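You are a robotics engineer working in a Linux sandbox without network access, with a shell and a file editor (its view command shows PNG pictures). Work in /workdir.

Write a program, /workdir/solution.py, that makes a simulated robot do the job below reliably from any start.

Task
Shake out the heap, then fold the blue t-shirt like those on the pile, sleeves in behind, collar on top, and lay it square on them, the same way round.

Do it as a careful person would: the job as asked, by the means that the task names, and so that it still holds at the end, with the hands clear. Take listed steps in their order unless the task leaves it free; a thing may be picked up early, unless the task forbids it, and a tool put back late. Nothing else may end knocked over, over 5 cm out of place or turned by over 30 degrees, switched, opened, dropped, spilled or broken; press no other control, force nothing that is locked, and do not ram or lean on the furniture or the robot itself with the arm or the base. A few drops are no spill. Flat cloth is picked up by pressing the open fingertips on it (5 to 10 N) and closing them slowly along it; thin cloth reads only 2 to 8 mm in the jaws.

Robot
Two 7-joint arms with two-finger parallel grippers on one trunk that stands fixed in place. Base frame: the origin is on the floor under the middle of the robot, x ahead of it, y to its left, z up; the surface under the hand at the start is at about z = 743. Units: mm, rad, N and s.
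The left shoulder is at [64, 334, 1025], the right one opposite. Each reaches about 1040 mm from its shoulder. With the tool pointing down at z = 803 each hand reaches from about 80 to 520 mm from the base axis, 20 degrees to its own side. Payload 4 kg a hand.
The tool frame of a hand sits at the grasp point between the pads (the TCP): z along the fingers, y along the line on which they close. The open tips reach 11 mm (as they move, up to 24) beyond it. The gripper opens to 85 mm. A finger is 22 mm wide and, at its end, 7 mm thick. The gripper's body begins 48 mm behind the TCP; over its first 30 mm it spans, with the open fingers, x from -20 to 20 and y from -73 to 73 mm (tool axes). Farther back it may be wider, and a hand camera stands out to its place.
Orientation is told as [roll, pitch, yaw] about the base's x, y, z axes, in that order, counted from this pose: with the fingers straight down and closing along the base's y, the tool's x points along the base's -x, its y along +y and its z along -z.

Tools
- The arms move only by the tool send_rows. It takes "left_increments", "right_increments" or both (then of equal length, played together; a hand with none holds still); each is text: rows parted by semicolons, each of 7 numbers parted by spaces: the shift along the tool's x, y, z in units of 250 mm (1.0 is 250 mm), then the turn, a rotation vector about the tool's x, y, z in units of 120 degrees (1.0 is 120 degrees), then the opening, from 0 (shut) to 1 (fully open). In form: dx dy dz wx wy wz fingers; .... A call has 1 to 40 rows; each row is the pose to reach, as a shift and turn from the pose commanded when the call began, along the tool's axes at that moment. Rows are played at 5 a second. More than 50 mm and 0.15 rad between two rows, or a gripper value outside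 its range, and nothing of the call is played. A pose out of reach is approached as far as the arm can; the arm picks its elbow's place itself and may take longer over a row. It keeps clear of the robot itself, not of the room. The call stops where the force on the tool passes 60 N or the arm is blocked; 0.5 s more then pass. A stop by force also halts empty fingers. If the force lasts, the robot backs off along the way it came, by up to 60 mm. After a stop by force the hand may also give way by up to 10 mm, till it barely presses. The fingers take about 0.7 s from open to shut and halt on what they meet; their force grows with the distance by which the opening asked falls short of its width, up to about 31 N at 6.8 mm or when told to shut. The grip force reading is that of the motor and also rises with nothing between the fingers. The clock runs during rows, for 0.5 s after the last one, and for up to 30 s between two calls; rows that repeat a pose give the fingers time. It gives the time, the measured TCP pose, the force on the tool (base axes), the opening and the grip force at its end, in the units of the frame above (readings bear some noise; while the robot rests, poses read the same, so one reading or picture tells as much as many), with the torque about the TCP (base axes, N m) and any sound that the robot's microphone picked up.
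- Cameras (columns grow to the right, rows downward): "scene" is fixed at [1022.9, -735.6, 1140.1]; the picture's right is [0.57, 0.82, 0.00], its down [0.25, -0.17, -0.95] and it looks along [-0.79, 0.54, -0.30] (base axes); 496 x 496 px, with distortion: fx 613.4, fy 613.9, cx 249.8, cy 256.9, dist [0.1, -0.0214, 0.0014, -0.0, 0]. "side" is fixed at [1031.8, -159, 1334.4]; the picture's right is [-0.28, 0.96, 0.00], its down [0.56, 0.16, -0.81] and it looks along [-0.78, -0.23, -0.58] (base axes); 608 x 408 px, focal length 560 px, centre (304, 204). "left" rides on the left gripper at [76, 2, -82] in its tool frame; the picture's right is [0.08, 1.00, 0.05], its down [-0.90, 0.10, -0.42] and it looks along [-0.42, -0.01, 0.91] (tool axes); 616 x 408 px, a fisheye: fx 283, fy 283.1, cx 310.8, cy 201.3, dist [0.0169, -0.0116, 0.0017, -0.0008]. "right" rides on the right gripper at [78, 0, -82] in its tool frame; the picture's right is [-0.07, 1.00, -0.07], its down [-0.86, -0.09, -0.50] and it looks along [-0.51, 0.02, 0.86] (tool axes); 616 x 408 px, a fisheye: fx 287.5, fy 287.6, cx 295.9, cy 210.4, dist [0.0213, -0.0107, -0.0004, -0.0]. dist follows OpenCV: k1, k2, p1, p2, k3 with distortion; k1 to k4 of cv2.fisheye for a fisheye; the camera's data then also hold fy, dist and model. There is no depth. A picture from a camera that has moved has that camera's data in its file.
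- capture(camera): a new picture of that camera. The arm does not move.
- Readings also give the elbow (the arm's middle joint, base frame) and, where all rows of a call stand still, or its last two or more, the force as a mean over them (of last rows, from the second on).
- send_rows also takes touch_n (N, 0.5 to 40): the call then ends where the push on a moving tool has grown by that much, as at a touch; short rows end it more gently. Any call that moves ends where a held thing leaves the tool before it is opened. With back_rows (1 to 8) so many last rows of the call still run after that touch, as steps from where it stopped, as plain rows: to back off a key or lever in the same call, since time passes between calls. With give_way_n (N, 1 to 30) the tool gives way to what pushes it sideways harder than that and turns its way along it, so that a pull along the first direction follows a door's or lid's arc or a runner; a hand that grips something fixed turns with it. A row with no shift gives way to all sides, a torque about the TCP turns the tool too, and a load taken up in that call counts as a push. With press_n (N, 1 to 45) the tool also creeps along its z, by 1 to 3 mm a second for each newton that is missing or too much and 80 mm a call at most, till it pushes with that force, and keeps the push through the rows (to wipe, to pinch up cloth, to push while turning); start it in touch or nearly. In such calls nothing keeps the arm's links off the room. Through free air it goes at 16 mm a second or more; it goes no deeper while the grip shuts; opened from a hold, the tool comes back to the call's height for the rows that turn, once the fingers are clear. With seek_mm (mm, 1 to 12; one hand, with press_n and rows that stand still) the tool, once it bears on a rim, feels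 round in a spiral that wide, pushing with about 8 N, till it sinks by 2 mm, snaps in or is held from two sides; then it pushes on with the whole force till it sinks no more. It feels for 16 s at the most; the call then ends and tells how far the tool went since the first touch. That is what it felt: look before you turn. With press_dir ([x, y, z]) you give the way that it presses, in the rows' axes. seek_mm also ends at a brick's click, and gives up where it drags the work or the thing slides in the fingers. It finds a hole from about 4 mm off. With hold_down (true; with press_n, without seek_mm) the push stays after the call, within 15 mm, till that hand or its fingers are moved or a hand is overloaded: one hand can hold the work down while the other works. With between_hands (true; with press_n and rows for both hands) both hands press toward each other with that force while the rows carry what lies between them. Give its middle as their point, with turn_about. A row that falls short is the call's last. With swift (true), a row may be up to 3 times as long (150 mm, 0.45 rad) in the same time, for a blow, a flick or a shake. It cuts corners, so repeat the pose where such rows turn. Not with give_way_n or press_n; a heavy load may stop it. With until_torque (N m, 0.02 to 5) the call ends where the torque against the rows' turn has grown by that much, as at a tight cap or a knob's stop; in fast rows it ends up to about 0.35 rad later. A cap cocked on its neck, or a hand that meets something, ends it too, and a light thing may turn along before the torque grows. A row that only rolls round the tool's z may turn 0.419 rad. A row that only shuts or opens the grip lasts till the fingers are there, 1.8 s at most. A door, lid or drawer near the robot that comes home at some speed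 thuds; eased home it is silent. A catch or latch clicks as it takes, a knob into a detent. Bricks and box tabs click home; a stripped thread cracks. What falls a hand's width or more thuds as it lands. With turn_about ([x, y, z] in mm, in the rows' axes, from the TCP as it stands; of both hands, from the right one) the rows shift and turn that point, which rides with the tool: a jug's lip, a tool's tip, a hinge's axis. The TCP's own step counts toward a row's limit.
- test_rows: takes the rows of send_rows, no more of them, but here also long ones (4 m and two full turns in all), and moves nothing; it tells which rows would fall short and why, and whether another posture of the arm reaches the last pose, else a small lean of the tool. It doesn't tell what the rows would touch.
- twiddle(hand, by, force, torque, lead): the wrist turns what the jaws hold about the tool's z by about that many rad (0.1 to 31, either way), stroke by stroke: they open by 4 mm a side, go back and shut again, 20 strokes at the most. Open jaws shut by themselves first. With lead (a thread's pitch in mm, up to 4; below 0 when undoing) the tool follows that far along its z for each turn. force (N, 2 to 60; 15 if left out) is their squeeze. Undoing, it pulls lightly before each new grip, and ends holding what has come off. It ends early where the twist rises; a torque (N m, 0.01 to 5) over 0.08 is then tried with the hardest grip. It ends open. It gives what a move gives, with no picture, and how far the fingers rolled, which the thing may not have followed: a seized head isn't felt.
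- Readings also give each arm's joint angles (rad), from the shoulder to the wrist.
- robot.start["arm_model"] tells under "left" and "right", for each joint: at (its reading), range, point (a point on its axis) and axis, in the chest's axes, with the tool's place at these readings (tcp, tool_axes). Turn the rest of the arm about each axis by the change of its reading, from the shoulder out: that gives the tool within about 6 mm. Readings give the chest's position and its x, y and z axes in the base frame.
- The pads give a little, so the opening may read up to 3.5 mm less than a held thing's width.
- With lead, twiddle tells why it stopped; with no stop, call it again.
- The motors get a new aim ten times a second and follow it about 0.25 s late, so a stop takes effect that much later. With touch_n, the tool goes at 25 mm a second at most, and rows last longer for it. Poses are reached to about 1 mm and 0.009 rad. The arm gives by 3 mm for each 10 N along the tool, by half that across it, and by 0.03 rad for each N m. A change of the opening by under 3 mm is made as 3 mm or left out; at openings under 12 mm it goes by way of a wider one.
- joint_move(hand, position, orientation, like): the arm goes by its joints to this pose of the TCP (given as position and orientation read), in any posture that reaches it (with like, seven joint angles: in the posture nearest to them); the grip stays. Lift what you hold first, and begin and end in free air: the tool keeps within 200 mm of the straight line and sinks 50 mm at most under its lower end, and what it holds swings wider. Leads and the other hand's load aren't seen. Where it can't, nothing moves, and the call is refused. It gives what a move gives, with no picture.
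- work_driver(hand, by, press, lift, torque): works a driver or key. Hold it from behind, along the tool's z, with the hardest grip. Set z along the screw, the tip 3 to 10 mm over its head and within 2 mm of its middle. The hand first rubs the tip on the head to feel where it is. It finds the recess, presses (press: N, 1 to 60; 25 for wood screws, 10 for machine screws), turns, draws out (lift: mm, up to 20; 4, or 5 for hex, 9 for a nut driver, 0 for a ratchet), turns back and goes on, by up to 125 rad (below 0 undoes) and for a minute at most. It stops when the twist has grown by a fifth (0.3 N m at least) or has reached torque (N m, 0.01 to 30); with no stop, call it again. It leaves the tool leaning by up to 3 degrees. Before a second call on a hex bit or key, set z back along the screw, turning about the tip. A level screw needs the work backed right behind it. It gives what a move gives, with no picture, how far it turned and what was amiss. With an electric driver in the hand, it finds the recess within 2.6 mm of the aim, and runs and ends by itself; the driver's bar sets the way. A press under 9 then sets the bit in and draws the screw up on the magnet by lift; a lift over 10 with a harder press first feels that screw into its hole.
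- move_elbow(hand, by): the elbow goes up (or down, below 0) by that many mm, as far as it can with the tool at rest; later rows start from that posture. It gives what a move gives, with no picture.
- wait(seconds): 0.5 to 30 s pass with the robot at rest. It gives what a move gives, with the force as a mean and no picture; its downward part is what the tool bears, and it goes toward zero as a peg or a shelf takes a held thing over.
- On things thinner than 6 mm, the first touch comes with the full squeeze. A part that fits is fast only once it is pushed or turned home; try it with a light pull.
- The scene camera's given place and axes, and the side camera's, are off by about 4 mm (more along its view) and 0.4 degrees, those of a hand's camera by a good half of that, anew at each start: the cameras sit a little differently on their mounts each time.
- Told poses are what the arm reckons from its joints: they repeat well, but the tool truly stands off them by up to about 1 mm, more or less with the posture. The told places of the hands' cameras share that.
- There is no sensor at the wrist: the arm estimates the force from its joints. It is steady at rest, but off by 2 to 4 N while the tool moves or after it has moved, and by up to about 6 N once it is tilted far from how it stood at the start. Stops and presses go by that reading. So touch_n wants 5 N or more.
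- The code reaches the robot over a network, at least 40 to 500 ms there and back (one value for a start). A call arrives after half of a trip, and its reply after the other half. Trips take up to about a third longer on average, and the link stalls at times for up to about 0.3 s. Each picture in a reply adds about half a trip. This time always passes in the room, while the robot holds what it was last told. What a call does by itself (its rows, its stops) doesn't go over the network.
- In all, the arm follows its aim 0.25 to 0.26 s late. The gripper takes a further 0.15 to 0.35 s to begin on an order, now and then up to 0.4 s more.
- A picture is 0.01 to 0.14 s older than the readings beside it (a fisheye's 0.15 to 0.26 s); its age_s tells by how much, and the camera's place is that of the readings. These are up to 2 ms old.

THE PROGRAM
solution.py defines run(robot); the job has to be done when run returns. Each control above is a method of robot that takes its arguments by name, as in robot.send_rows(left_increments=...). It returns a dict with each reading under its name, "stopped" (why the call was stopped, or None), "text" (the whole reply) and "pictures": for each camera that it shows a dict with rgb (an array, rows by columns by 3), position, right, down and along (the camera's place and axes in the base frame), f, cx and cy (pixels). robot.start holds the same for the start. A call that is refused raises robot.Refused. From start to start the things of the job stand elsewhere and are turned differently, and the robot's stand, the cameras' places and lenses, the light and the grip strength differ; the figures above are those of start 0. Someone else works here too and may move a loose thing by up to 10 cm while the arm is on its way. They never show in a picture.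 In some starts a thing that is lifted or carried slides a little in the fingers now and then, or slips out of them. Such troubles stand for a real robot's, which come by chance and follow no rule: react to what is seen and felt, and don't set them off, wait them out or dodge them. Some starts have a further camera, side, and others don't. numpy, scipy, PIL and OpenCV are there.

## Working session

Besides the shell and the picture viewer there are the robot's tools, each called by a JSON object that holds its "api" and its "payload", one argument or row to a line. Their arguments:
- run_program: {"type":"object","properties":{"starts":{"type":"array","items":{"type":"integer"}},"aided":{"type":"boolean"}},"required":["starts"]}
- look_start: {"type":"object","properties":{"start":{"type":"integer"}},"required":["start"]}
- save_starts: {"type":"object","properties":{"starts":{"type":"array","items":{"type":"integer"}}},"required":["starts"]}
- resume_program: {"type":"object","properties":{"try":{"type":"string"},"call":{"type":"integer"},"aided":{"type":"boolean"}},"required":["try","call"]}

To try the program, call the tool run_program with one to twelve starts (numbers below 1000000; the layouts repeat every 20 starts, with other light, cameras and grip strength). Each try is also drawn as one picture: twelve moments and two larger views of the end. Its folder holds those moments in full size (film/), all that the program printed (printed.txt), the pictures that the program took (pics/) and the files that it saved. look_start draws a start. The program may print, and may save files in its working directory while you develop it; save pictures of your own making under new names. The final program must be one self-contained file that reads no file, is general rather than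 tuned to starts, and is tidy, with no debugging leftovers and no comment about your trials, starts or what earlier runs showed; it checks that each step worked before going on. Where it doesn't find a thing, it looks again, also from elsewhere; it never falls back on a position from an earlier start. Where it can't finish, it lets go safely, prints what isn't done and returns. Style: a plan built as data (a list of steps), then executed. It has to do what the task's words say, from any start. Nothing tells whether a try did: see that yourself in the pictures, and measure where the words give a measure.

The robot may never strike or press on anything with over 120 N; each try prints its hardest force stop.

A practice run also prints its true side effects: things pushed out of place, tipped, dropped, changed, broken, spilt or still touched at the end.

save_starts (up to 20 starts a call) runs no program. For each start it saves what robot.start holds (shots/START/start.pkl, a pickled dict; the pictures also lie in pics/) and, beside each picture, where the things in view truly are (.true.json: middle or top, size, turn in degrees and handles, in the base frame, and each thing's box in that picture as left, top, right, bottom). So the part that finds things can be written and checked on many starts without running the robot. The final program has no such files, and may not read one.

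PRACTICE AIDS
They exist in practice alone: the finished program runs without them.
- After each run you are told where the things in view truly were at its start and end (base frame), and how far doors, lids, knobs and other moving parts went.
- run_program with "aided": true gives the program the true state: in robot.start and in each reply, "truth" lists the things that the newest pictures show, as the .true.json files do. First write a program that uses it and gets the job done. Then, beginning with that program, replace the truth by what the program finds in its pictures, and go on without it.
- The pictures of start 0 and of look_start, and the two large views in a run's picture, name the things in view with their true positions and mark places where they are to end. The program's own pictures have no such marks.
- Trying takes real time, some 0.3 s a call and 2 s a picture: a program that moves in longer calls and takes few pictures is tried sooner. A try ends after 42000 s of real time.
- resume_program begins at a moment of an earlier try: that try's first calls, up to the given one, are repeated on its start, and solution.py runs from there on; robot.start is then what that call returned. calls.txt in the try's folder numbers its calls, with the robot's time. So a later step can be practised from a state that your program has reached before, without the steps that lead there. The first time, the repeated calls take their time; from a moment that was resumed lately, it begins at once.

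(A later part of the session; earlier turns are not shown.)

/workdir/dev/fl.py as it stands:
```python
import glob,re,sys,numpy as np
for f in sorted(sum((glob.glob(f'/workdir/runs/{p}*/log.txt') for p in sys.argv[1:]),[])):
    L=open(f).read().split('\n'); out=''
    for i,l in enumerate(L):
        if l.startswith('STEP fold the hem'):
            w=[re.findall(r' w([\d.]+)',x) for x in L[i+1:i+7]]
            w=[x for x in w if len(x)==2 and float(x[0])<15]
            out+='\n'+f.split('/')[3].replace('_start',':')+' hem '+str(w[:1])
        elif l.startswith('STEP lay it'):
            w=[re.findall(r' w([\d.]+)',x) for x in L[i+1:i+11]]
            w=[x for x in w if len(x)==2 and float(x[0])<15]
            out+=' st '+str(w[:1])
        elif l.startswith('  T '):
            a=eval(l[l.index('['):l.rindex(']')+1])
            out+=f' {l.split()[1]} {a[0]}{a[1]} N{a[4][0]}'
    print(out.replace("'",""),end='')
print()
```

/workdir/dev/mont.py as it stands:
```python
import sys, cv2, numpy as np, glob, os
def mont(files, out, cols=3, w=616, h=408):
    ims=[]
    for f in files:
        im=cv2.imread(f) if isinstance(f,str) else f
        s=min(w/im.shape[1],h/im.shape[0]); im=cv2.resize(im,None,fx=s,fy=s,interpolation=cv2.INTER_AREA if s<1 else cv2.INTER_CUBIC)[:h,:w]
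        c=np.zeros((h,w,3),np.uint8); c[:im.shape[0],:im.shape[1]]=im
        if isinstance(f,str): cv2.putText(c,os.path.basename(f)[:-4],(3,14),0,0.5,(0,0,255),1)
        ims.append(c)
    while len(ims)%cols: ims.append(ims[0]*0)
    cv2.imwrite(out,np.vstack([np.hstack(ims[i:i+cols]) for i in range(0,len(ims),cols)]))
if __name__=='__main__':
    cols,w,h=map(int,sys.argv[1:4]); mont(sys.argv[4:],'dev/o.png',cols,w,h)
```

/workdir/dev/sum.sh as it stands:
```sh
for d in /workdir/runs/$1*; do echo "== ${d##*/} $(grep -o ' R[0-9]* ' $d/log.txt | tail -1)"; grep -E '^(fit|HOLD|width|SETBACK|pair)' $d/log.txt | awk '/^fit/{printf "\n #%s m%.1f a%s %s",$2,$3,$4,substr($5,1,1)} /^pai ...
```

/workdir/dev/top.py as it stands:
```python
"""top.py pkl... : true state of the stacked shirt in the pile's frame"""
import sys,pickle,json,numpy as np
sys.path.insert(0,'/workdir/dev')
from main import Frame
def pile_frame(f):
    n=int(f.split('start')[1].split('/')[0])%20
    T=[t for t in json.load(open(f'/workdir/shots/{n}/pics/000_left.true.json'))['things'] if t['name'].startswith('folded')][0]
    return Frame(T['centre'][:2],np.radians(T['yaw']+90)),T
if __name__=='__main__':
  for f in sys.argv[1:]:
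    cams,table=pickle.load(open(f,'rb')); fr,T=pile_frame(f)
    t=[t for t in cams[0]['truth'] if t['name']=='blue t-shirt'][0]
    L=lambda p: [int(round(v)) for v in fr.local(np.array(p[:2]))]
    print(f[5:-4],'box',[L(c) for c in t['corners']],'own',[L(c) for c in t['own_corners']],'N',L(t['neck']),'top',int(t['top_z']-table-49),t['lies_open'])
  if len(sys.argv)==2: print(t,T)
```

{"api": "run_program", "payload": {
  "starts": [220,206,211,212,213,214,216,219,227,208,209,221],
  "aided": true
}}

```text
start 220: the program ran to its end; ended at 411 s after 232 calls; force stops 0; side effects: none; picture: runs/043_start220/film.png
truly, at the start (base frame, mm): blue t-shirt middle [583.0, -372.0, 770.0], its own corners (two of the hem, then the upper outer ends) [[632.0, -416.0, 744.0], [644.0, -325.0, 744.0], [629.0, -288.0, 744.0], [587.0, -466.0, 744.0]], the middle of its top edge [503.0, -310.0, 744.0], 20% lying open; folded blue t-shirt middle [521.0, -49.0, 782.0], turned -111.0 degrees; folded blue t-shirt middle [527.0, -47.0, 761.0], turned -113.0 degrees; pile board middle [525.0, -48.0, 747.0], turned -112.0 degrees
truly, at the end (base frame, mm): blue t-shirt middle [511.0, -43.0, 808.0], its own corners (two of the hem, then the upper outer ends) [[550.0, -65.0, 806.0], [561.0, -116.0, 800.0], [586.0, -62.0, 797.0], [518.0, -41.0, 819.0]], the middle of its top edge [633.0, -83.0, 792.0], 30% lying open; folded blue t-shirt middle [520.0, -49.0, 782.0], turned -111.0 degrees
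Could not see that it lies square and flat: the shirt sticks out over the pile.
Not done: see that it lies square and flat.

start 206: the program ran to its end; ended at 385 s after 213 calls; force stops 0; side effects: none; picture: runs/043_start206/film.png
truly, at the start (base frame, mm): blue t-shirt middle [561.0, -424.0, 765.0], its own corners (two of the hem, then the upper outer ends) [[623.0, -402.0, 739.0], [549.0, -348.0, 739.0], [509.0, -343.0, 738.0], [645.0, -465.0, 738.0]], the middle of its top edge [468.0, -464.0, 739.0], 20% lying open; folded blue t-shirt middle [556.0, -69.0, 776.0], turned -103.0 degrees; folded blue t-shirt middle [563.0, -74.0, 755.0], turned -105.0 degrees; pile board middle [561.0, -67.0, 741.0], turned -104.0 degrees
truly, at the end (base frame, mm): blue t-shirt middle [528.0, -74.0, 802.0], its own corners (two of the hem, then the upper outer ends) [[590.0, -66.0, 794.0], [573.0, -120.0, 800.0], [557.0, -92.0, 811.0], [562.0, -48.0, 818.0]], the middle of its top edge [638.0, -116.0, 788.0], 30% lying open
Could not see that it lies square and flat: the shirt sticks out over the pile.
Not done: see that it lies square and flat.

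start 211: the program ran to its end; ended at 487 s after 264 calls; force stops 0; side effects: none; picture: runs/043_start211/film.png
truly, at the start (base frame, mm): blue t-shirt middle [538.0, -435.0, 767.0], its own corners (two of the hem, then the upper outer ends) [[473.0, -428.0, 741.0], [516.0, -509.0, 741.0], [550.0, -530.0, 740.0], [481.0, -361.0, 740.0]], the middle of its top edge [640.0, -439.0, 741.0], 20% lying open; folded blue t-shirt middle [568.0, -150.0, 778.0], turned -97.0 degrees; folded blue t-shirt middle [576.0, -153.0, 757.0], turned -99.0 degrees; pile board middle [573.0, -148.0, 743.0], turned -98.0 degrees
truly, at the end (base frame, mm): blue t-shirt middle [553.0, -152.0, 801.0], its own corners (two of the hem, then the upper outer ends) [[661.0, -95.0, 800.0], [629.0, -178.0, 798.0], [605.0, -121.0, 795.0], [573.0, -210.0, 813.0]], the middle of its top edge [664.0, -173.0, 790.0], 29% lying open; folded blue t-shirt middle [568.0, -150.0, 778.0], turned -97.0 degrees; folded blue t-shirt middle [576.0, -153.0, 757.0], turned -99.0 degrees; pile board middle [573.0, -148.0, 743.0], turned -98.0 degrees
The shirt lies folded on the pile.

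start 212: the program ran to its end; ended at 423 s after 239 calls; force stops 0; side effects: none; picture: runs/043_start212/film.png
truly, at the start (base frame, mm): blue t-shirt middle [606.0, -329.0, 759.0], its own corners (two of the hem, then the upper outer ends) [[625.0, -391.0, 733.0], [683.0, -320.0, 733.0], [689.0, -280.0, 732.0], [561.0, -410.0, 732.0]], the middle of its top edge [570.0, -234.0, 733.0], 20% lying open; folded blue t-shirt middle [557.0, 19.0, 771.0], turned -76.0 degrees; folded blue t-shirt middle [565.0, 28.0, 749.0], turned -77.0 degrees; pile board middle [560.0, 22.0, 735.0], turned -76.0 degrees
truly, at the end (base frame, mm): blue t-shirt middle [601.0, -358.0, 737.0], its own corners (two of the hem, then the upper outer ends) [[733.0, -125.0, 733.0], [850.0, -376.0, 735.0], [639.0, -564.0, 742.0], [464.0, -261.0, 732.0]], the middle of its top edge [441.0, -454.0, 733.0], 88% lying open; folded blue t-shirt middle [557.0, 19.0, 771.0], turned -76.0 degrees; folded blue t-shirt middle [565.0, 28.0, 749.0], turned -77.0 degrees; pile board middle [560.0, 22.0, 735.0], turned -76.0 degrees
Could not spread the shirt on its front: time.
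Not done: spread the shirt on its front; fold in the first sleeve; fold in the second sleeve; fold the hem up to the collar; see that it is folded like the others; take it by its fold; lay it on the pile, collar on top; see that it lies square and flat.

start 213: the program ran to its end; ended at 616 s after 284 calls; force stops 0; side effects: none; picture: runs/043_start213/film.png
truly, at the start (base frame, mm): blue t-shirt middle [502.0, -464.0, 770.0], its own corners (two of the hem, then the upper outer ends) [[513.0, -399.0, 744.0], [430.0, -437.0, 744.0], [406.0, -470.0, 743.0], [579.0, -411.0, 743.0]], the middle of its top edge [491.0, -565.0, 744.0], 20% lying open; folded blue t-shirt middle [505.0, -153.0, 781.0], turned -83.0 degrees; folded blue t-shirt middle [515.0, -144.0, 760.0], turned -85.0 degrees; pile board middle [509.0, -150.0, 746.0], turned -84.0 degrees
truly, at the end (base frame, mm): blue t-shirt middle [500.0, -141.0, 805.0], its own corners (two of the hem, then the upper outer ends) [[572.0, -95.0, 793.0], [579.0, -140.0, 800.0], [528.0, -129.0, 804.0], [548.0, -157.0, 809.0]], the middle of its top edge [616.0, -121.0, 793.0], 27% lying open
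Could not see that it lies square and flat: the shirt sticks out over the pile.
Not done: see that it lies square and flat.

start 214: the program ran to its end; ended at 424 s after 237 calls; force stops 0; side effects: none; picture: runs/043_start214/film.png
truly, at the start (base frame, mm): blue t-shirt middle [586.0, -378.0, 772.0], its own corners (two of the hem, then the upper outer ends) [[643.0, -345.0, 746.0], [560.0, -305.0, 746.0], [519.0, -308.0, 745.0], [676.0, -403.0, 745.0]], the middle of its top edge [502.0, -435.0, 746.0], 20% lying open; folded blue t-shirt middle [602.0, -93.0, 784.0], turned -58.0 degrees; folded blue t-shirt middle [607.0, -91.0, 762.0], turned -59.0 degrees; pile board middle [604.0, -88.0, 748.0], turned -58.0 degrees
truly, at the end (base frame, mm): blue t-shirt middle [603.0, -91.0, 807.0], its own corners (two of the hem, then the upper outer ends) [[657.0, -9.0, 805.0], [699.0, -68.0, 811.0], [641.0, -110.0, 808.0], [616.0, -48.0, 817.0]], the middle of its top edge [702.0, -42.0, 795.0], 28% lying open; folded blue t-shirt middle [602.0, -93.0, 784.0], turned -58.0 degrees; folded blue t-shirt middle [607.0, -91.0, 762.0], turned -59.0 degrees; pile board middle [604.0, -88.0, 748.0], turned -58.0 degrees
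The shirt lies folded on the pile.

start 216: the program ran to its end; ended at 475 s after 270 calls; force stops 0; side effects: none; picture: runs/043_start216/film.png
truly, at the start (base frame, mm): blue t-shirt middle [602.0, -362.0, 768.0], its own corners (two of the hem, then the upper outer ends) [[599.0, -427.0, 742.0], [677.0, -379.0, 742.0], [697.0, -344.0, 741.0], [532.0, -423.0, 741.0]], the middle of its top edge [600.0, -260.0, 742.0], 20% lying open; folded blue t-shirt middle [549.0, -30.0, 780.0], turned -116.0 degrees; folded blue t-shirt middle [554.0, -28.0, 758.0], turned -117.0 degrees; pile board middle [554.0, -30.0, 744.0], turned -116.0 degrees
truly, at the end (base frame, mm): blue t-shirt middle [551.0, -23.0, 801.0], its own corners (two of the hem, then the upper outer ends) [[671.0, 42.0, 777.0], [607.0, -90.0, 795.0], [612.0, -39.0, 793.0], [583.0, -69.0, 805.0]], the middle of its top edge [658.0, -73.0, 790.0], 32% lying open; folded blue t-shirt middle [549.0, -30.0, 780.0], turned -116.0 degrees; folded blue t-shirt middle [554.0, -28.0, 758.0], turned -117.0 degrees
Could not see that it lies square and flat: the shirt sticks out over the pile.
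Not done: see that it lies square and flat.

start 219: the program ran to its end; ended at 393 s after 212 calls; force stops 0; side effects: none; picture: runs/043_start219/film.png
truly, at the start (base frame, mm): blue t-shirt middle [578.0, -384.0, 771.0], its own corners (two of the hem, then the upper outer ends) [[575.0, -320.0, 746.0], [540.0, -353.0, 752.0], [486.0, -371.0, 746.0], [668.0, -361.0, 746.0]], the middle of its top edge [543.0, -485.0, 747.0], 21% lying open; folded blue t-shirt middle [570.0, -21.0, 784.0], turned -88.0 degrees; folded blue t-shirt middle [578.0, -18.0, 763.0], turned -89.0 degrees; pile board middle [573.0, -18.0, 749.0], turned -88.0 degrees
truly, at the end (base frame, mm): blue t-shirt middle [566.0, -428.0, 751.0], its own corners (two of the hem, then the upper outer ends) [[587.0, -177.0, 750.0], [825.0, -357.0, 746.0], [600.0, -537.0, 746.0], [373.0, -357.0, 761.0]], the middle of its top edge [499.0, -553.0, 764.0], 78% lying open; folded blue t-shirt middle [570.0, -21.0, 784.0], turned -88.0 degrees; folded blue t-shirt middle [578.0, -18.0, 763.0], turned -89.0 degrees; pile board middle [573.0, -18.0, 749.0], turned -88.0 degrees
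Could not spread the shirt on its front: time.
Not done: spread the shirt on its front; fold in the first sleeve; fold in the second sleeve; fold the hem up to the collar; see that it is folded like the others; take it by its fold; lay it on the pile, collar on top; see that it lies square and flat.

start 227: the program ran to its end; ended at 528 s after 285 calls; force stops 0; side effects: none; picture: runs/043_start227/film.png
truly, at the start (base frame, mm): blue t-shirt middle [618.0, -300.0, 765.0], its own corners (two of the hem, then the upper outer ends) [[662.0, -252.0, 739.0], [571.0, -239.0, 739.0], [533.0, -253.0, 738.0], [711.0, -298.0, 738.0]], the middle of its top edge [554.0, -379.0, 739.0], 20% lying open; folded blue t-shirt middle [574.0, 83.0, 776.0], turned -91.0 degrees; folded blue t-shirt middle [582.0, 78.0, 755.0], turned -92.0 degrees; pile board middle [578.0, 86.0, 741.0], turned -92.0 degrees
truly, at the end (base frame, mm): blue t-shirt middle [577.0, 105.0, 800.0], its own corners (two of the hem, then the upper outer ends) [[640.0, 149.0, 794.0], [638.0, 87.0, 795.0], [633.0, 102.0, 795.0], [616.0, 147.0, 807.0]], the middle of its top edge [693.0, 128.0, 781.0], 29% lying open; folded blue t-shirt middle [574.0, 83.0, 776.0], turned -91.0 degrees; folded blue t-shirt middle [582.0, 78.0, 755.0], turned -92.0 degrees; pile board middle [578.0, 86.0, 741.0], turned -92.0 degrees
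Could not see that it lies square and flat: the shirt sticks out over the pile.
Not done: see that it lies square and flat.

start 208: the program ran to its end; ended at 374 s after 200 calls; force stops 0; side effects: none; picture: runs/043_start208/film.png
truly, at the start (base frame, mm): blue t-shirt middle [525.0, -437.0, 768.0], its own corners (two of the hem, then the upper outer ends) [[518.0, -502.0, 742.0], [599.0, -459.0, 742.0], [620.0, -425.0, 742.0], [451.0, -494.0, 742.0]], the middle of its top edge [529.0, -335.0, 742.0], 20% lying open; folded blue t-shirt middle [573.0, -104.0, 780.0], turned -76.0 degrees; folded blue t-shirt middle [581.0, -97.0, 759.0], turned -78.0 degrees; pile board middle [576.0, -100.0, 745.0], turned -77.0 degrees
truly, at the end (base frame, mm): blue t-shirt middle [575.0, -541.0, 746.0], its own corners (two of the hem, then the upper outer ends) [[466.0, -778.0, 761.0], [737.0, -739.0, 752.0], [800.0, -420.0, 746.0], [334.0, -457.0, 750.0]], the middle of its top edge [561.0, -355.0, 742.0], 89% lying open
Could not spread the shirt on its front: the fingers missed the cloth.
Could not spread the shirt on its front: the fingers missed the cloth.
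Not done: spread the shirt on its front; fold in the first sleeve; fold in the second sleeve; fold the hem up to the collar; see that it is folded like the others; take it by its fold; lay it on the pile, collar on top; see that it lies square and flat.

start 209: the program ran to its end; ended at 535 s after 301 calls; force stops 0; side effects: none; picture: runs/043_start209/film.png
truly, at the start (base frame, mm): blue t-shirt middle [550.0, -344.0, 771.0], its own corners (two of the hem, then the upper outer ends) [[501.0, -300.0, 745.0], [489.0, -391.0, 745.0], [504.0, -429.0, 744.0], [546.0, -251.0, 744.0]], the middle of its top edge [630.0, -407.0, 745.0], 20% lying open; folded blue t-shirt middle [576.0, -37.0, 782.0], turned -85.0 degrees; folded blue t-shirt middle [585.0, -33.0, 761.0], turned -87.0 degrees; pile board middle [579.0, -34.0, 747.0], turned -86.0 degrees
truly, at the end (base frame, mm): blue t-shirt middle [581.0, -42.0, 806.0], its own corners (two of the hem, then the upper outer ends) [[637.0, 16.0, 802.0], [643.0, -52.0, 804.0], [672.0, -95.0, 799.0], [607.0, -25.0, 820.0]], the middle of its top edge [697.0, -31.0, 783.0], 31% lying open; folded blue t-shirt middle [576.0, -37.0, 782.0], turned -85.0 degrees
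Could not see that it lies square and flat: the shirt sticks out over the pile.
Not done: see that it lies square and flat.

start 221: the program ran to its end; ended at 427 s after 214 calls; force stops 0; side effects: none; picture: runs/043_start221/film.png
truly, at the start (base frame, mm): blue t-shirt middle [537.0, -413.0, 763.0], its own corners (two of the hem, then the upper outer ends) [[504.0, -471.0, 737.0], [596.0, -463.0, 737.0], [629.0, -439.0, 736.0], [446.0, -437.0, 736.0]], the middle of its top edge [580.0, -321.0, 737.0], 20% lying open; folded blue t-shirt middle [578.0, -69.0, 774.0], turned -60.0 degrees; folded blue t-shirt middle [583.0, -68.0, 753.0], turned -62.0 degrees; pile board middle [580.0, -65.0, 739.0], turned -61.0 degrees
truly, at the end (base frame, mm): blue t-shirt middle [545.0, -464.0, 741.0], its own corners (two of the hem, then the upper outer ends) [[658.0, -206.0, 749.0], [802.0, -469.0, 746.0], [567.0, -725.0, 743.0], [422.0, -361.0, 736.0]], the middle of its top edge [382.0, -564.0, 739.0], 89% lying open
Could not spread the shirt on its front: time.
Not done: spread the shirt on its front; fold in the first sleeve; fold in the second sleeve; fold the hem up to the collar; see that it is folded like the others; take it by its fold; lay it on the pile, collar on top; see that it lies square and flat.
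```

```bash
cd /workdir; grep -E "^(overhang|motif|grips|packet|SETBACK|THIN)" runs/043*/log.txt | sed 's/runs.043_start//; s/.log.txt//'; python3 dev/fl.py 043; sh dev/sum.sh 043; python3 dev/pk.py 6 300 runs/043_start{206,209,211,213,214,216,220,227}
```

```text
206:packet [ 456.8 -507.4] 3.45 205.88 220.88 0.88
206:overhang [3.8 1.4] [6.9 4.6] [1.7 3.2]
206:grips 77.84 -81.76 1.12
206:motif [-20.   -0.7] [-12.8 -10.9] -2.09 21.80
206:overhang [ 3.4 32.9] [ 6.9 21.5] [1.7 9.5]
206:SETBACK the shirt sticks out over the pile
208:SETBACK the fingers missed the cloth
208:SETBACK the fingers missed the cloth
209:packet [ 469.1 -490.1] -0.53 182.07 231.37 0.90
209:overhang [2.4 1.8] [5.4 1.3] [1.2 4.7]
209:grips 69.80 -68.22 -0.73
209:motif [ 0.5 18.6] [-7.1  9.2] -1.58 20.32
209:overhang [ 4.4 31.4] [25.3  2.2] [ 2.8 16.9]
209:SETBACK the shirt sticks out over the pile
211:packet [ 468.1 -593.1] -0.77 183.23 226.40 0.90
211:overhang [1.7 2.2] [5.8 2.5] [1.6 3.7]
211:grips 71.21 -70.35 0.81
211:motif [ -5.4 -13. ] [-3.4 -6.3] -0.60 11.68
211:overhang [ 9.5 14.4] [ 5.2 13.6] [8.6 5. ]
212:SETBACK time
213:packet [ 480.2 -556.5] 0.26 184.06 222.81 0.88
213:overhang [1.9 2.5] [4.8 0.3] [1.1 4.5]
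213:grips 69.82 -64.86 -3.20
213:motif [14.6  5.9] [7.6 3.4] 4.99 13.53
213:overhang [19.5  2.3] [18.1  4.3] [9.6 5.3]
213:SETBACK the shirt sticks out over the pile
214:packet [ 504.5 -492.8] 6.05 183.53 214.53 0.93
214:overhang [2.8 2.7] [5.5 1.7] [0.6 4.1]
214:grips 68.39 -69.72 0.24
214:motif [-5.6  2.1] [-0.7  7.3] -0.73 6.65
214:overhang [7.2 8.9] [18.8  1.7] [5.  6.2]
216:packet [ 525.7 -449.1] 1.50 189.47 216.85 0.88
216:overhang [1.9 2.2] [6.4 2.2] [0.7 4.4]
216:grips 73.84 -74.28 -0.91
216:motif [7.8 4.5] [-0.   4.3] 3.24 16.66
216:overhang [24.7 12. ] [23.3  4. ] [5.2 9.1]
216:SETBACK the shirt sticks out over the pile
219:SETBACK time
220:packet [ 491.4 -472. ] 2.68 190.92 227.21 0.89
220:overhang [2.1 2.7] [5.8 2.9] [1.  4.3]
220:grips 74.48 -74.35 2.06
220:motif [-1.5  3.3] [1.7 1.3] 1.36 9.11
220:overhang [5.3 1.6] [22.  12.2] [2.  1.9]
220:SETBACK the shirt sticks out over the pile
221:SETBACK time
227:packet [ 551.9 -351.5] -2.61 194.08 223.49 0.90
227:overhang [0. 2.] [4.5 0.6] [0. 3.]
227:grips 75.02 -62.26 -2.61
227:motif [28.8 19.1] [13.7 10.7] 4.09 26.00
227:overhang [36.   3.3] [26.5  2.6] [12.   4.3]
227:SETBACK the shirt sticks out over the pile

043:206 hem [[5.7, 1.6]] hem [-12, -53, -34][-16, -56, -40] N-12 st [[5.9, 7.3]] above [4, 135, 42][-23, 141, 32] N-5 laid [14, 43, 14][-39, 44, 18] N-15
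043:209 hem [[2.9, 2.9]] hem [26, -72, -27][6, -62, -40] N-3 st [[5.2, 5.2]] above [34, 139, 14][-18, 147, 13] N1 laid [45, 69, 12][-23, 66, 13] N-1
043:211 hem [[2.0, 2.0]] hem [4, -84, -38][0, -68, -28] N-5 st [[6.0, 6.8]] above [53, 143, 0][-16, 138, 17] N-3 laid [64, 87, 14][-19, 69, 14] N-2
043:213 hem [[2.3, 5.6]] hem [-2, -77, -32][2, -87, -41] N4 st [[5.6, 5.2]] above [41, 130, 7][0, 137, 5] N15 laid [46, 73, 5][0, 75, 12] N18
043:214 hem [[3.1, 3.5]] hem [21, -100, -43][-3, -93, -43] N-4 st [[4.7, 6.2]] above [36, 141, -8][-32, 157, -11] N-9 laid [38, 92, 12][-33, 94, 18] N-13
043:216 hem [[5.1, 5.1]] hem [9, -91, -37][-10, -89, -39] N2 st [[4.0, 6.4]] above [90, 151, -4][-36, 130, 6] N9 laid [112, 81, -8][-33, 77, 7] N6
043:220 hem [[4.3, 2.9]] hem [-10, -68, -24][-15, -72, -31] N-3 st [[7.6, 6.8]] above [-1, 121, 42][-50, 144, 5] N5 laid [-7, 33, 19][-52, 61, 16] N0
043:227 hem [[2.7, 5.4]] hem [16, -78, -31][12, -80, -34] N10 st [[6.8, 6.1]] above [46, 134, 13][0, 138, 16] N19 laid [63, 64, 11][0, 63, 11] N43
== 043_start206  R3773 
 #3 m23.0 a0.28 F >/0 f23 w371 #4 m20.1 a0.45 F >/1 f83 w283 #5 m7.4 a0.86 T >0/2 f40 w251 #6 m4.8 a0.92 F >0/3 f30 w251 #7 m4.6 a0.93 F !pile
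== 043_start208  R3181 
 #3 m21.5 a0.35 F >/0 f30 w456 #4 m24.5 a0.56 T >/1 f46 w453 #5 m19.6 a0.36 F >/2 f63 w209 #6 m18.4 a0.56 T >/3 f35 !cloth #7 m18.9 a0.55 T >/0 f-44 w411 #8 m12.7 a0.67 F >5/1 f29 w340 #9 m5.8 a0.92 T >0/2 f96 !cloth
== 043_start209  R4751 
 #3 m22.7 a0.30 F >trail/ f0 #4 m25.4 a0.31 T >/0 f38 w393 #5 m17.2 a0.59 T >/1 f43 w374 #6 m5.2 a0.90 F >3/2 f61 w354 #7 m4.0 a0.95 T >1/3 f-53 w311 #8 m4.8 a0.92 T >0/4 f29 w251 #9 m4.5 a0.92 F >0/5 f27 w251 #10 m4.5 a0.93 F !pile
== 043_start211  R4402 
 #3 m25.9 a0.33 T >/0 f28 w425 #4 m19.6 a0.54 T >/1 f51 w353 #5 m5.7 a0.93 F >3/2 f58 w377 #6 m13.4 a0.80 T >1/3 f-25 w307 #7 m4.4 a0.93 T >0/4 f25 w251 #8 m3.0 a0.97 F >0/5 f28 w251 #9 m3.0 a1.00 F
== 043_start212  R4024 
 #3 m22.9 a0.30 T >/0 f29 w450 #4 m24.2 a0.48 T >/1 f74 w340 #5 m10.7 a0.81 F >3/2 f63 w365 #6 m7.2 a0.89 T >1/3 f-55 w286 #7 m4.8 a0.94 T >0/4 f29 w251 #8 m7.8 a0.83 F >1/5 f32 w294 #10 m6.1 a0.87 T >0/6 f26 w251 #11 m5.5 a0.90 F >0/7 f28 w252 !time
== 043_start213  R4886 
 #3 m21.2 a0.32 F >trail/ f0 #4 m20.4 a0.34 F >/0 f33 w483 #5 m23.3 a0.39 F >/1 f61 w344 #6 m15.6 a0.77 F >3/2 f90 w359 #7 m9.4 a0.85 T >1/3 f-46 w260 #8 m6.7 a0.87 T >0/4 f26 w251 #9 m10.7 a0.83 F >0/5 f23 w251 #11 m3.7 a0.99 F !pile
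== 043_start214  R4518 
 #3 m22.9 a0.28 F >trail/ f0 #4 m21.4 a0.30 F >/0 f31 w398 #5 m20.5 a0.47 F >/1 f-96 w266 #6 m9.8 a0.79 F >4/2 f-51 w290 #7 m4.9 a0.92 F >0/3 f-68 w251 #8 m3.0 a0.96 F
== 043_start216  R4373 
 #3 m22.7 a0.36 F >/0 f31 w443 #4 m21.8 a0.53 T >/1 f56 w326 #5 m5.3 a0.91 F >3/2 f57 w358 #6 m3.8 a0.96 T >1/3 f-54 w284 #7 m4.0 a0.95 T >0/4 f27 w251 #8 m3.2 a0.95 F >0/5 f28 w251 #9 m3.1 a0.97 F !pile
== 043_start219  R4190 
 #3 m23.4 a0.26 F >/0 f15 w457 #4 m25.8 a0.41 T >/1 f117 w238 #5 m10.3 a0.71 F >4/2 f-55 w222 #6 m14.2 a0.67 F >2/3 f-79 w251 #7 m13.2 a0.69 F >7/4 f28 w253 #8 m11.5 a0.67 F >1/5 f40 w246 #9 m14.8 a0.74 T >5/6 f-49 w325 #10 m11.5 a0.80 T >2/7 f113 w251 !time
== 043_start220  R4046 
 #3 m21.8 a0.29 F >/0 f28 w355 #4 m20.7 a0.43 F >/1 f-94 w276 #5 m6.8 a0.85 F >4/2 f-51 w345 #6 m3.5 a0.95 F >0/3 f-68 w251 #7 m4.1 a0.96 F !pile
== 043_start221  R4180 
 #3 m22.3 a0.39 F >/0 f24 w427 #4 m21.1 a0.57 T >trail/ f24 #5 m21.2 a0.38 F >/0 f32 w513 #6 m17.7 a0.65 F >/1 f94 w220 #7 m13.8 a0.63 F >/2 f17 w205 #8 m12.7 a0.64 F >1/3 f54 w309 #9 m4.9 a0.94 F >4/4 f-47 w333 #10 m4.5 a0.97 F >0/5 f-76 w251 !time
== 043_start227  R4832 
 #3 m23.6 a0.27 F >/0 f16 w339 #4 m22.2 a0.37 F >/1 f55 w351 #5 m18.8 a0.58 F >/2 f101 w325 #6 m21.2 a0.59 T >/3 f21 w219 #7 m11.6 a0.68 F >1/4 f56 w299 #8 m5.8 a0.89 T >0/5 f26 w251 #9 m5.9 a0.89 F >0/6 f26 w251 #10 m4.3 a0.95 F !pileTraceback (most recent call last):
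  File "/workdir/dev/pk.py", line 21, in <module>
    cams,table=pickle.load(open(f,'rb')); c=cams[0]
                           ~~~~^^^^^^^^
FileNotFoundError: [Errno 2] No such file or directory: 'runs/043_start206/map13.pkl'
```

View /workdir/dev/o.png

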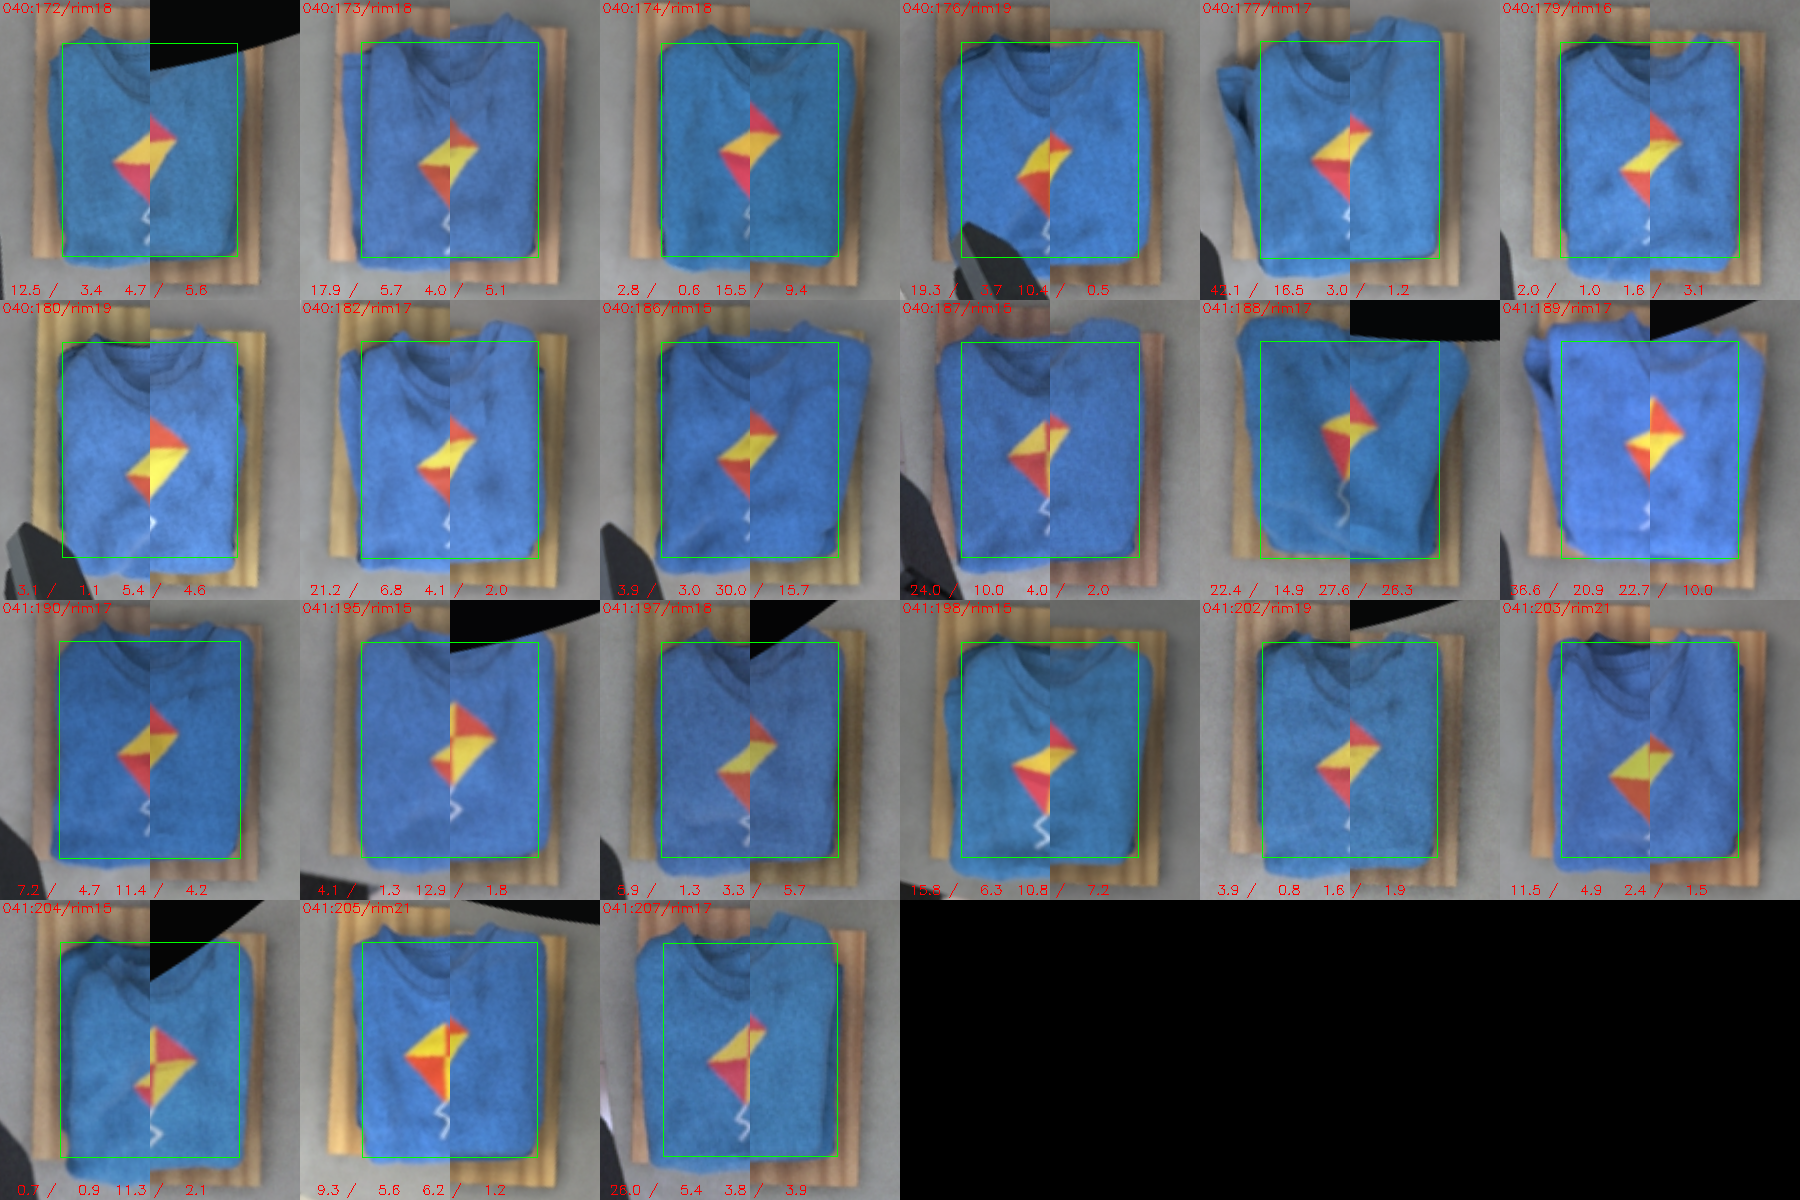

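```bash
cd /workdir; cat dev/pk.py dev/fl.py; for s in 206 209 211 213 214 216 220 227; do echo == $s; grep -A9 "^grips" runs/043_start$s/log.txt | tail -6 | grep -v STEP | cut -c1-200; done
```

```text
"""pk.py COLS SIZE rundirs... : face-down packets in the packet frame, beside the stacked result"""
import sys,pickle,glob,numpy as np,cv2
sys.path.insert(0,'/workdir/dev')
import main as m
from mont import mont
from top import pile_frame
def warp(c,fr,z,S):
    g=(np.arange(S)-S/2)*-320/S; V,U=np.meshgrid(g,g,indexing='ij')
    P=fr.origin+U[...,None]*fr.left+V[...,None]*fr.ahead
    rays=np.dstack([P,np.full(U.shape,z)])-c['position']
    x,y,d=(rays@c[k] for k in('right','down','along')); off=np.hypot(x,y)+1e-9; th=np.arctan2(off,d)
    s=th*np.polyval([*c['dist'][::-1],1],th**2)/off
    im=cv2.remap(c['rgb'][...,::-1],(c['f']*x*s+c['cx']).astype('f4'),(c['fy']*y*s+c['cy']).astype('f4'),cv2.INTER_CUBIC).copy()
    return im,P
out=[]
S=int(sys.argv[2])
px=lambda u,v:(int(S/2-u*S/320),int(S/2-v*S/320))
for d in sys.argv[3:]:
  for top in sorted(glob.glob(d+'/top*.pkl')):
    n=int(top[-6:-4]); f=f'{d}/map{n-1:02d}.pkl'
    cams,table=pickle.load(open(f,'rb')); c=cams[0]
    t=[t for t in c['truth'] if t['name']=='blue t-shirt'][0]
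    fr=m.Frame(t['centre'][:2],0.5); im,P=warp(c,fr,table+14,S)
    col=(im[...,::-1]+6.)/np.median(np.vstack([im[:10].reshape(-1,3),im[:,-10:].reshape(-1,3)])[:,::-1]+6.,0)
    from scipy import ndimage
    lab,_=ndimage.label(ndimage.binary_fill_holes(m.is_blue(col))); mask=lab==lab[S//2,S//2]
    fr=m.Box(P[mask],0.5); im,P=warp(c,fr,table+14,S)
    cv2.rectangle(im,px(fr.width/2,fr.length/2),px(-fr.width/2,-fr.length/2),(0,255,0),1)
    for nme,p in zip('hhssN',t['own_corners']+[t['neck']]): cv2.putText(im,nme,tuple(np.add(px(*fr.local(np.array(p[:2]))),(-4,4))),0,0.45,(0,255,255),1)
    cv2.putText(im,d[-12:],(3,14),0,0.5,(0,0,255),1)
    import tv
    out+= [im[::-1].copy(),tv.view(top,S)]
mont(out,'/workdir/dev/o.png',int(sys.argv[1]),S,S)
import glob,re,sys,numpy as np
for f in sorted(sum((glob.glob(f'/workdir/runs/{p}*/log.txt') for p in sys.argv[1:]),[])):
    L=open(f).read().split('\n'); out=''
    for i,l in enumerate(L):
        if l.startswith('STEP fold the hem'):
            w=[re.findall(r' w([\d.]+)',x) for x in L[i+1:i+7]]
            w=[x for x in w if len(x)==2 and float(x[0])<15]
            out+='\n'+f.split('/')[3].replace('_start',':')+' hem '+str(w[:1])
        elif l.startswith('STEP lay it'):
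            w=[re.findall(r' w([\d.]+)',x) for x in L[i+1:i+11]]
            w=[x for x in w if len(x)==2 and float(x[0])<15]
            out+=' st '+str(w[:1])
        elif l.startswith('  T '):
            a=eval(l[l.index('['):l.rindex(']')+1])
            out+=f' {l.split()[1]} {a[0]}{a[1]} N{a[4][0]}'
    print(out.replace("'",""),end='')
print()
== 206
  347 R3215 l[467, -406, 733] e7 F5.8 w5.9 J0.2,0.5,0.0 r[559, -536, 735] e10 F14.6 w8.1 J0.2,0.8,-0.3 
  355 R3474 l[721, -25, 953] e1 F-1.1 w5.9 J-0.3,1.5,1.6 r[687, -181, 953] e1 F0.7 w7.3 J0.4,1.6,-1.9 
  T above [[4, 135, 42], [-23, 141, 32], [-11, 155, 71], [27, 156, 85], [-5, 146, -15], [-82, 154, 171]] 208.70
  359 R3612 l[499, 23, 798] e1 F0.0 w5.9 J-0.5,0.7,2.1 r[465, -133, 798] e1 F3.7 w7.3 J0.3,0.7,-1.9 
  T laid [[14, 43, 14], [-39, 44, 18], [-17, 21, 28], [27, 10, 35], [-15, 108, 5], [-82, -73, 16]] 51.70
== 209
  499 R4486 l[512, -394, 739] e11 F6.8 w5.9 J0.3,0.6,0.3 r[565, -521, 741] e13 F15.9 w6.5 J0.2,0.8,-0.6 
  507 R4614 l[718, 54, 961] e1 F-2.5 w5.2 J-0.1,1.2,1.5 r[734, -83, 961] e2 F-0.7 w5.2 J0.2,1.5,-1.7 
  T above [[34, 139, 14], [-18, 147, 13], [-64, 151, 3], [11, 176, 71], [1, 171, -40], [-65, 153, 171]] 196.52
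  511 R4677 l[492, 29, 806] e1 F0.5 w5.2 J-0.4,0.5,2.2 r[507, -108, 806] e1 F2.3 w5.2 J0.1,0.8,-1.8 
  T laid [[45, 69, 12], [-23, 66, 13], [-69, 97, 9], [9, 36, 29], [-1, 126, -10], [-65, -74, 16]] 42.52
== 211
  456 R3898 l[497, -496, 735] e10 F6.9 w6.5 J0.1,0.5,0.1 r[565, -620, 737] e11 F12.1 w7.5 J0.1,0.9,-0.4 
  464 R4153 l[726, -96, 954] e4 F0.5 w6.0 J-0.7,1.4,1.4 r[708, -237, 954] e2 F-0.3 w6.8 J0.2,1.6,-1.7 
  T above [[53, 143, 0], [-16, 138, 17], [36, 151, 51], [-54, 168, 63], [-3, 161, -24], [-70, 153, 171]] 203.51
  469 R4301 l[500, -68, 799] e3 F1.5 w6.0 J-0.9,0.5,1.8 r[482, -209, 799] e3 F2.5 w7.2 J0.2,0.7,-1.8 
  T laid [[64, 87, 14], [-19, 69, 14], [36, 46, 13], [-57, 34, 29], [-2, 119, 5], [-70, -74, 16]] 48.51
== 213
  560 R4608 l[516, -458, 738] e10 F8.1 w5.9 J0.3,0.5,0.2 r[567, -585, 740] e13 F14.4 w6.8 J0.3,0.9,-0.5 
  568 R4730 l[646, -52, 958] e3 F2.3 w5.6 J-0.3,0.9,1.5 r[664, -188, 958] e2 F0.6 w5.2 J0.3,1.5,-1.5 
  T above [[41, 130, 7], [0, 137, 5], [16, 140, 58], [-14, 159, 48], [15, 163, -27], [-59, 152, 171]] 199.70
  573 R4801 l[420, -83, 803] e2 F4.9 w5.6 J-1.3,-0.4,2.1 r[438, -219, 803] e3 F3.9 w5.6 J0.3,0.6,-1.5 
  T laid [[46, 73, 5], [0, 75, 12], [17, 25, 15], [-12, 43, 21], [18, 116, 3], [-59, -75, 16]] 44.70
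== 214
  386 R4166 l[527, -398, 740] e10 F8.5 w7.4 J0.2,0.6,0.1 r[599, -516, 742] e10 F12.6 w7.0 J0.3,0.9,-0.5 
  394 R4354 l[691, 50, 963] e2 F1.4 w4.7 J-0.2,0.6,1.3 r[767, -65, 963] e0 F-1.4 w6.2 J0.2,1.4,-1.2 
  T above [[36, 141, -8], [-32, 157, -11], [-37, 155, 67], [31, 158, 55], [-9, 173, -23], [-68, 153, 171]] 198.94
  398 R4442 l[501, -76, 808] e2 F2.2 w4.7 J-1.0,-0.5,1.4 r[578, -191, 808] e1 F2.3 w6.6 J0.2,0.9,-1.1 
  T laid [[38, 92, 12], [-33, 94, 18], [-36, 23, 15], [29, 36, 23], [-13, 111, 2], [-68, -74, 16]] 43.94
== 216
  438 R3898 l[550, -350, 736] e12 F9.6 w6.1 J0.3,0.5,0.3 r[619, -481, 738] e12 F12.9 w6.7 J0.2,0.9,-0.6 
  446 R4143 l[721, -20, 958] e2 F-1.3 w4.0 J-0.1,1.5,1.7 r[661, -155, 958] e1 F-0.3 w6.4 J0.4,1.5,-2.1 
  T above [[90, 151, -4], [-36, 130, 6], [11, 131, 25], [-24, 157, 49], [9, 173, -27], [-71, 152, 171]] 202.57
  450 R4265 l[513, 73, 803] e2 F1.7 w4.0 J-0.2,1.1,2.2 r[453, -62, 803] e2 F0.3 w6.4 J0.3,0.8,-2.1 
  T laid [[112, 81, -8], [-33, 77, 7], [14, 61, 5], [-22, 49, 16], [6, 120, 0], [-71, -75, 16]] 46.57
== 220
  376 R3575 l[514, -373, 738] e10 F6.9 w8.3 J0.0,0.5,0.0 r[593, -500, 741] e11 F13.2 w7.6 J0.3,0.9,-0.4 
  382 R3790 l[689, -31, 959] e2 F0.9 w7.6 J-0.5,1.5,1.6 r[639, -171, 959] e1 F0.5 w6.8 J0.5,1.5,-2.0 
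  T above [[-1, 121, 42], [-50, 144, 5], [12, 133, 26], [7, 161, 102], [5, 155, -35], [-76, 153, 171]] 208.10
  386 R3921 l[475, 46, 804] e1 F2.0 w7.6 J-0.6,0.8,1.9 r[425, -94, 804] e2 F1.6 w7.2 J0.4,0.7,-2.0 
  T laid [[-7, 33, 19], [-52, 61, 16], [7, 67, 9], [3, -4, 31], [0, 120, -2], [-76, -74, 16]] 54.10
== 227
  491 R4591 l[585, -250, 733] e12 F10.2 w7.1 J0.2,0.4,0.6 r[639, -381, 735] e10 F10.5 w6.1 J-0.0,0.9,-1.1 
  498 R4700 l[728, 167, 955] e1 F1.9 w6.8 J0.0,1.6,1.5 r[728, 25, 955] e1 F-2.1 w6.1 J0.0,1.4,-2.0 
  T above [[46, 134, 13], [0, 138, 16], [4, 162, 48], [47, 149, 46], [19, 172, -30], [-60, 152, 171]] 196.08
  502 R4766 l[500, 167, 800] e1 F2.5 w6.8 J-0.1,0.9,2.2 r[500, 25, 800] e2 F-0.5 w6.1 J0.0,1.0,-2.2 
  T laid [[63, 64, 11], [0, 63, 11], [16, 57, 11], [61, 40, 23], [43, 118, 0], [-60, -75, 16]] 43.08
```

```bash
cd /workdir; sed -i "s|f=f'{d}/map{n-1:02d}.pkl'|f=[g for g in sorted(glob.glob(d+'/map*.pkl')) if int(g[-6:-4])<n][-1]|" dev/pk.py; python3 - <<'EOF'
s=open('/workdir/dev/fl.py').read()
s=s.replace("l.startswith('STEP lay it')","l.startswith('grips')").replace("out+=' st '+str(w[:1])","out+=' st '+str(w[:2])")
open('/workdir/dev/fl.py','w').write(s)
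EOF
python3 dev/pk.py 4 440 runs/043_start{206,209,211,213,214,216,220,227}
```

```text
(no output)
```

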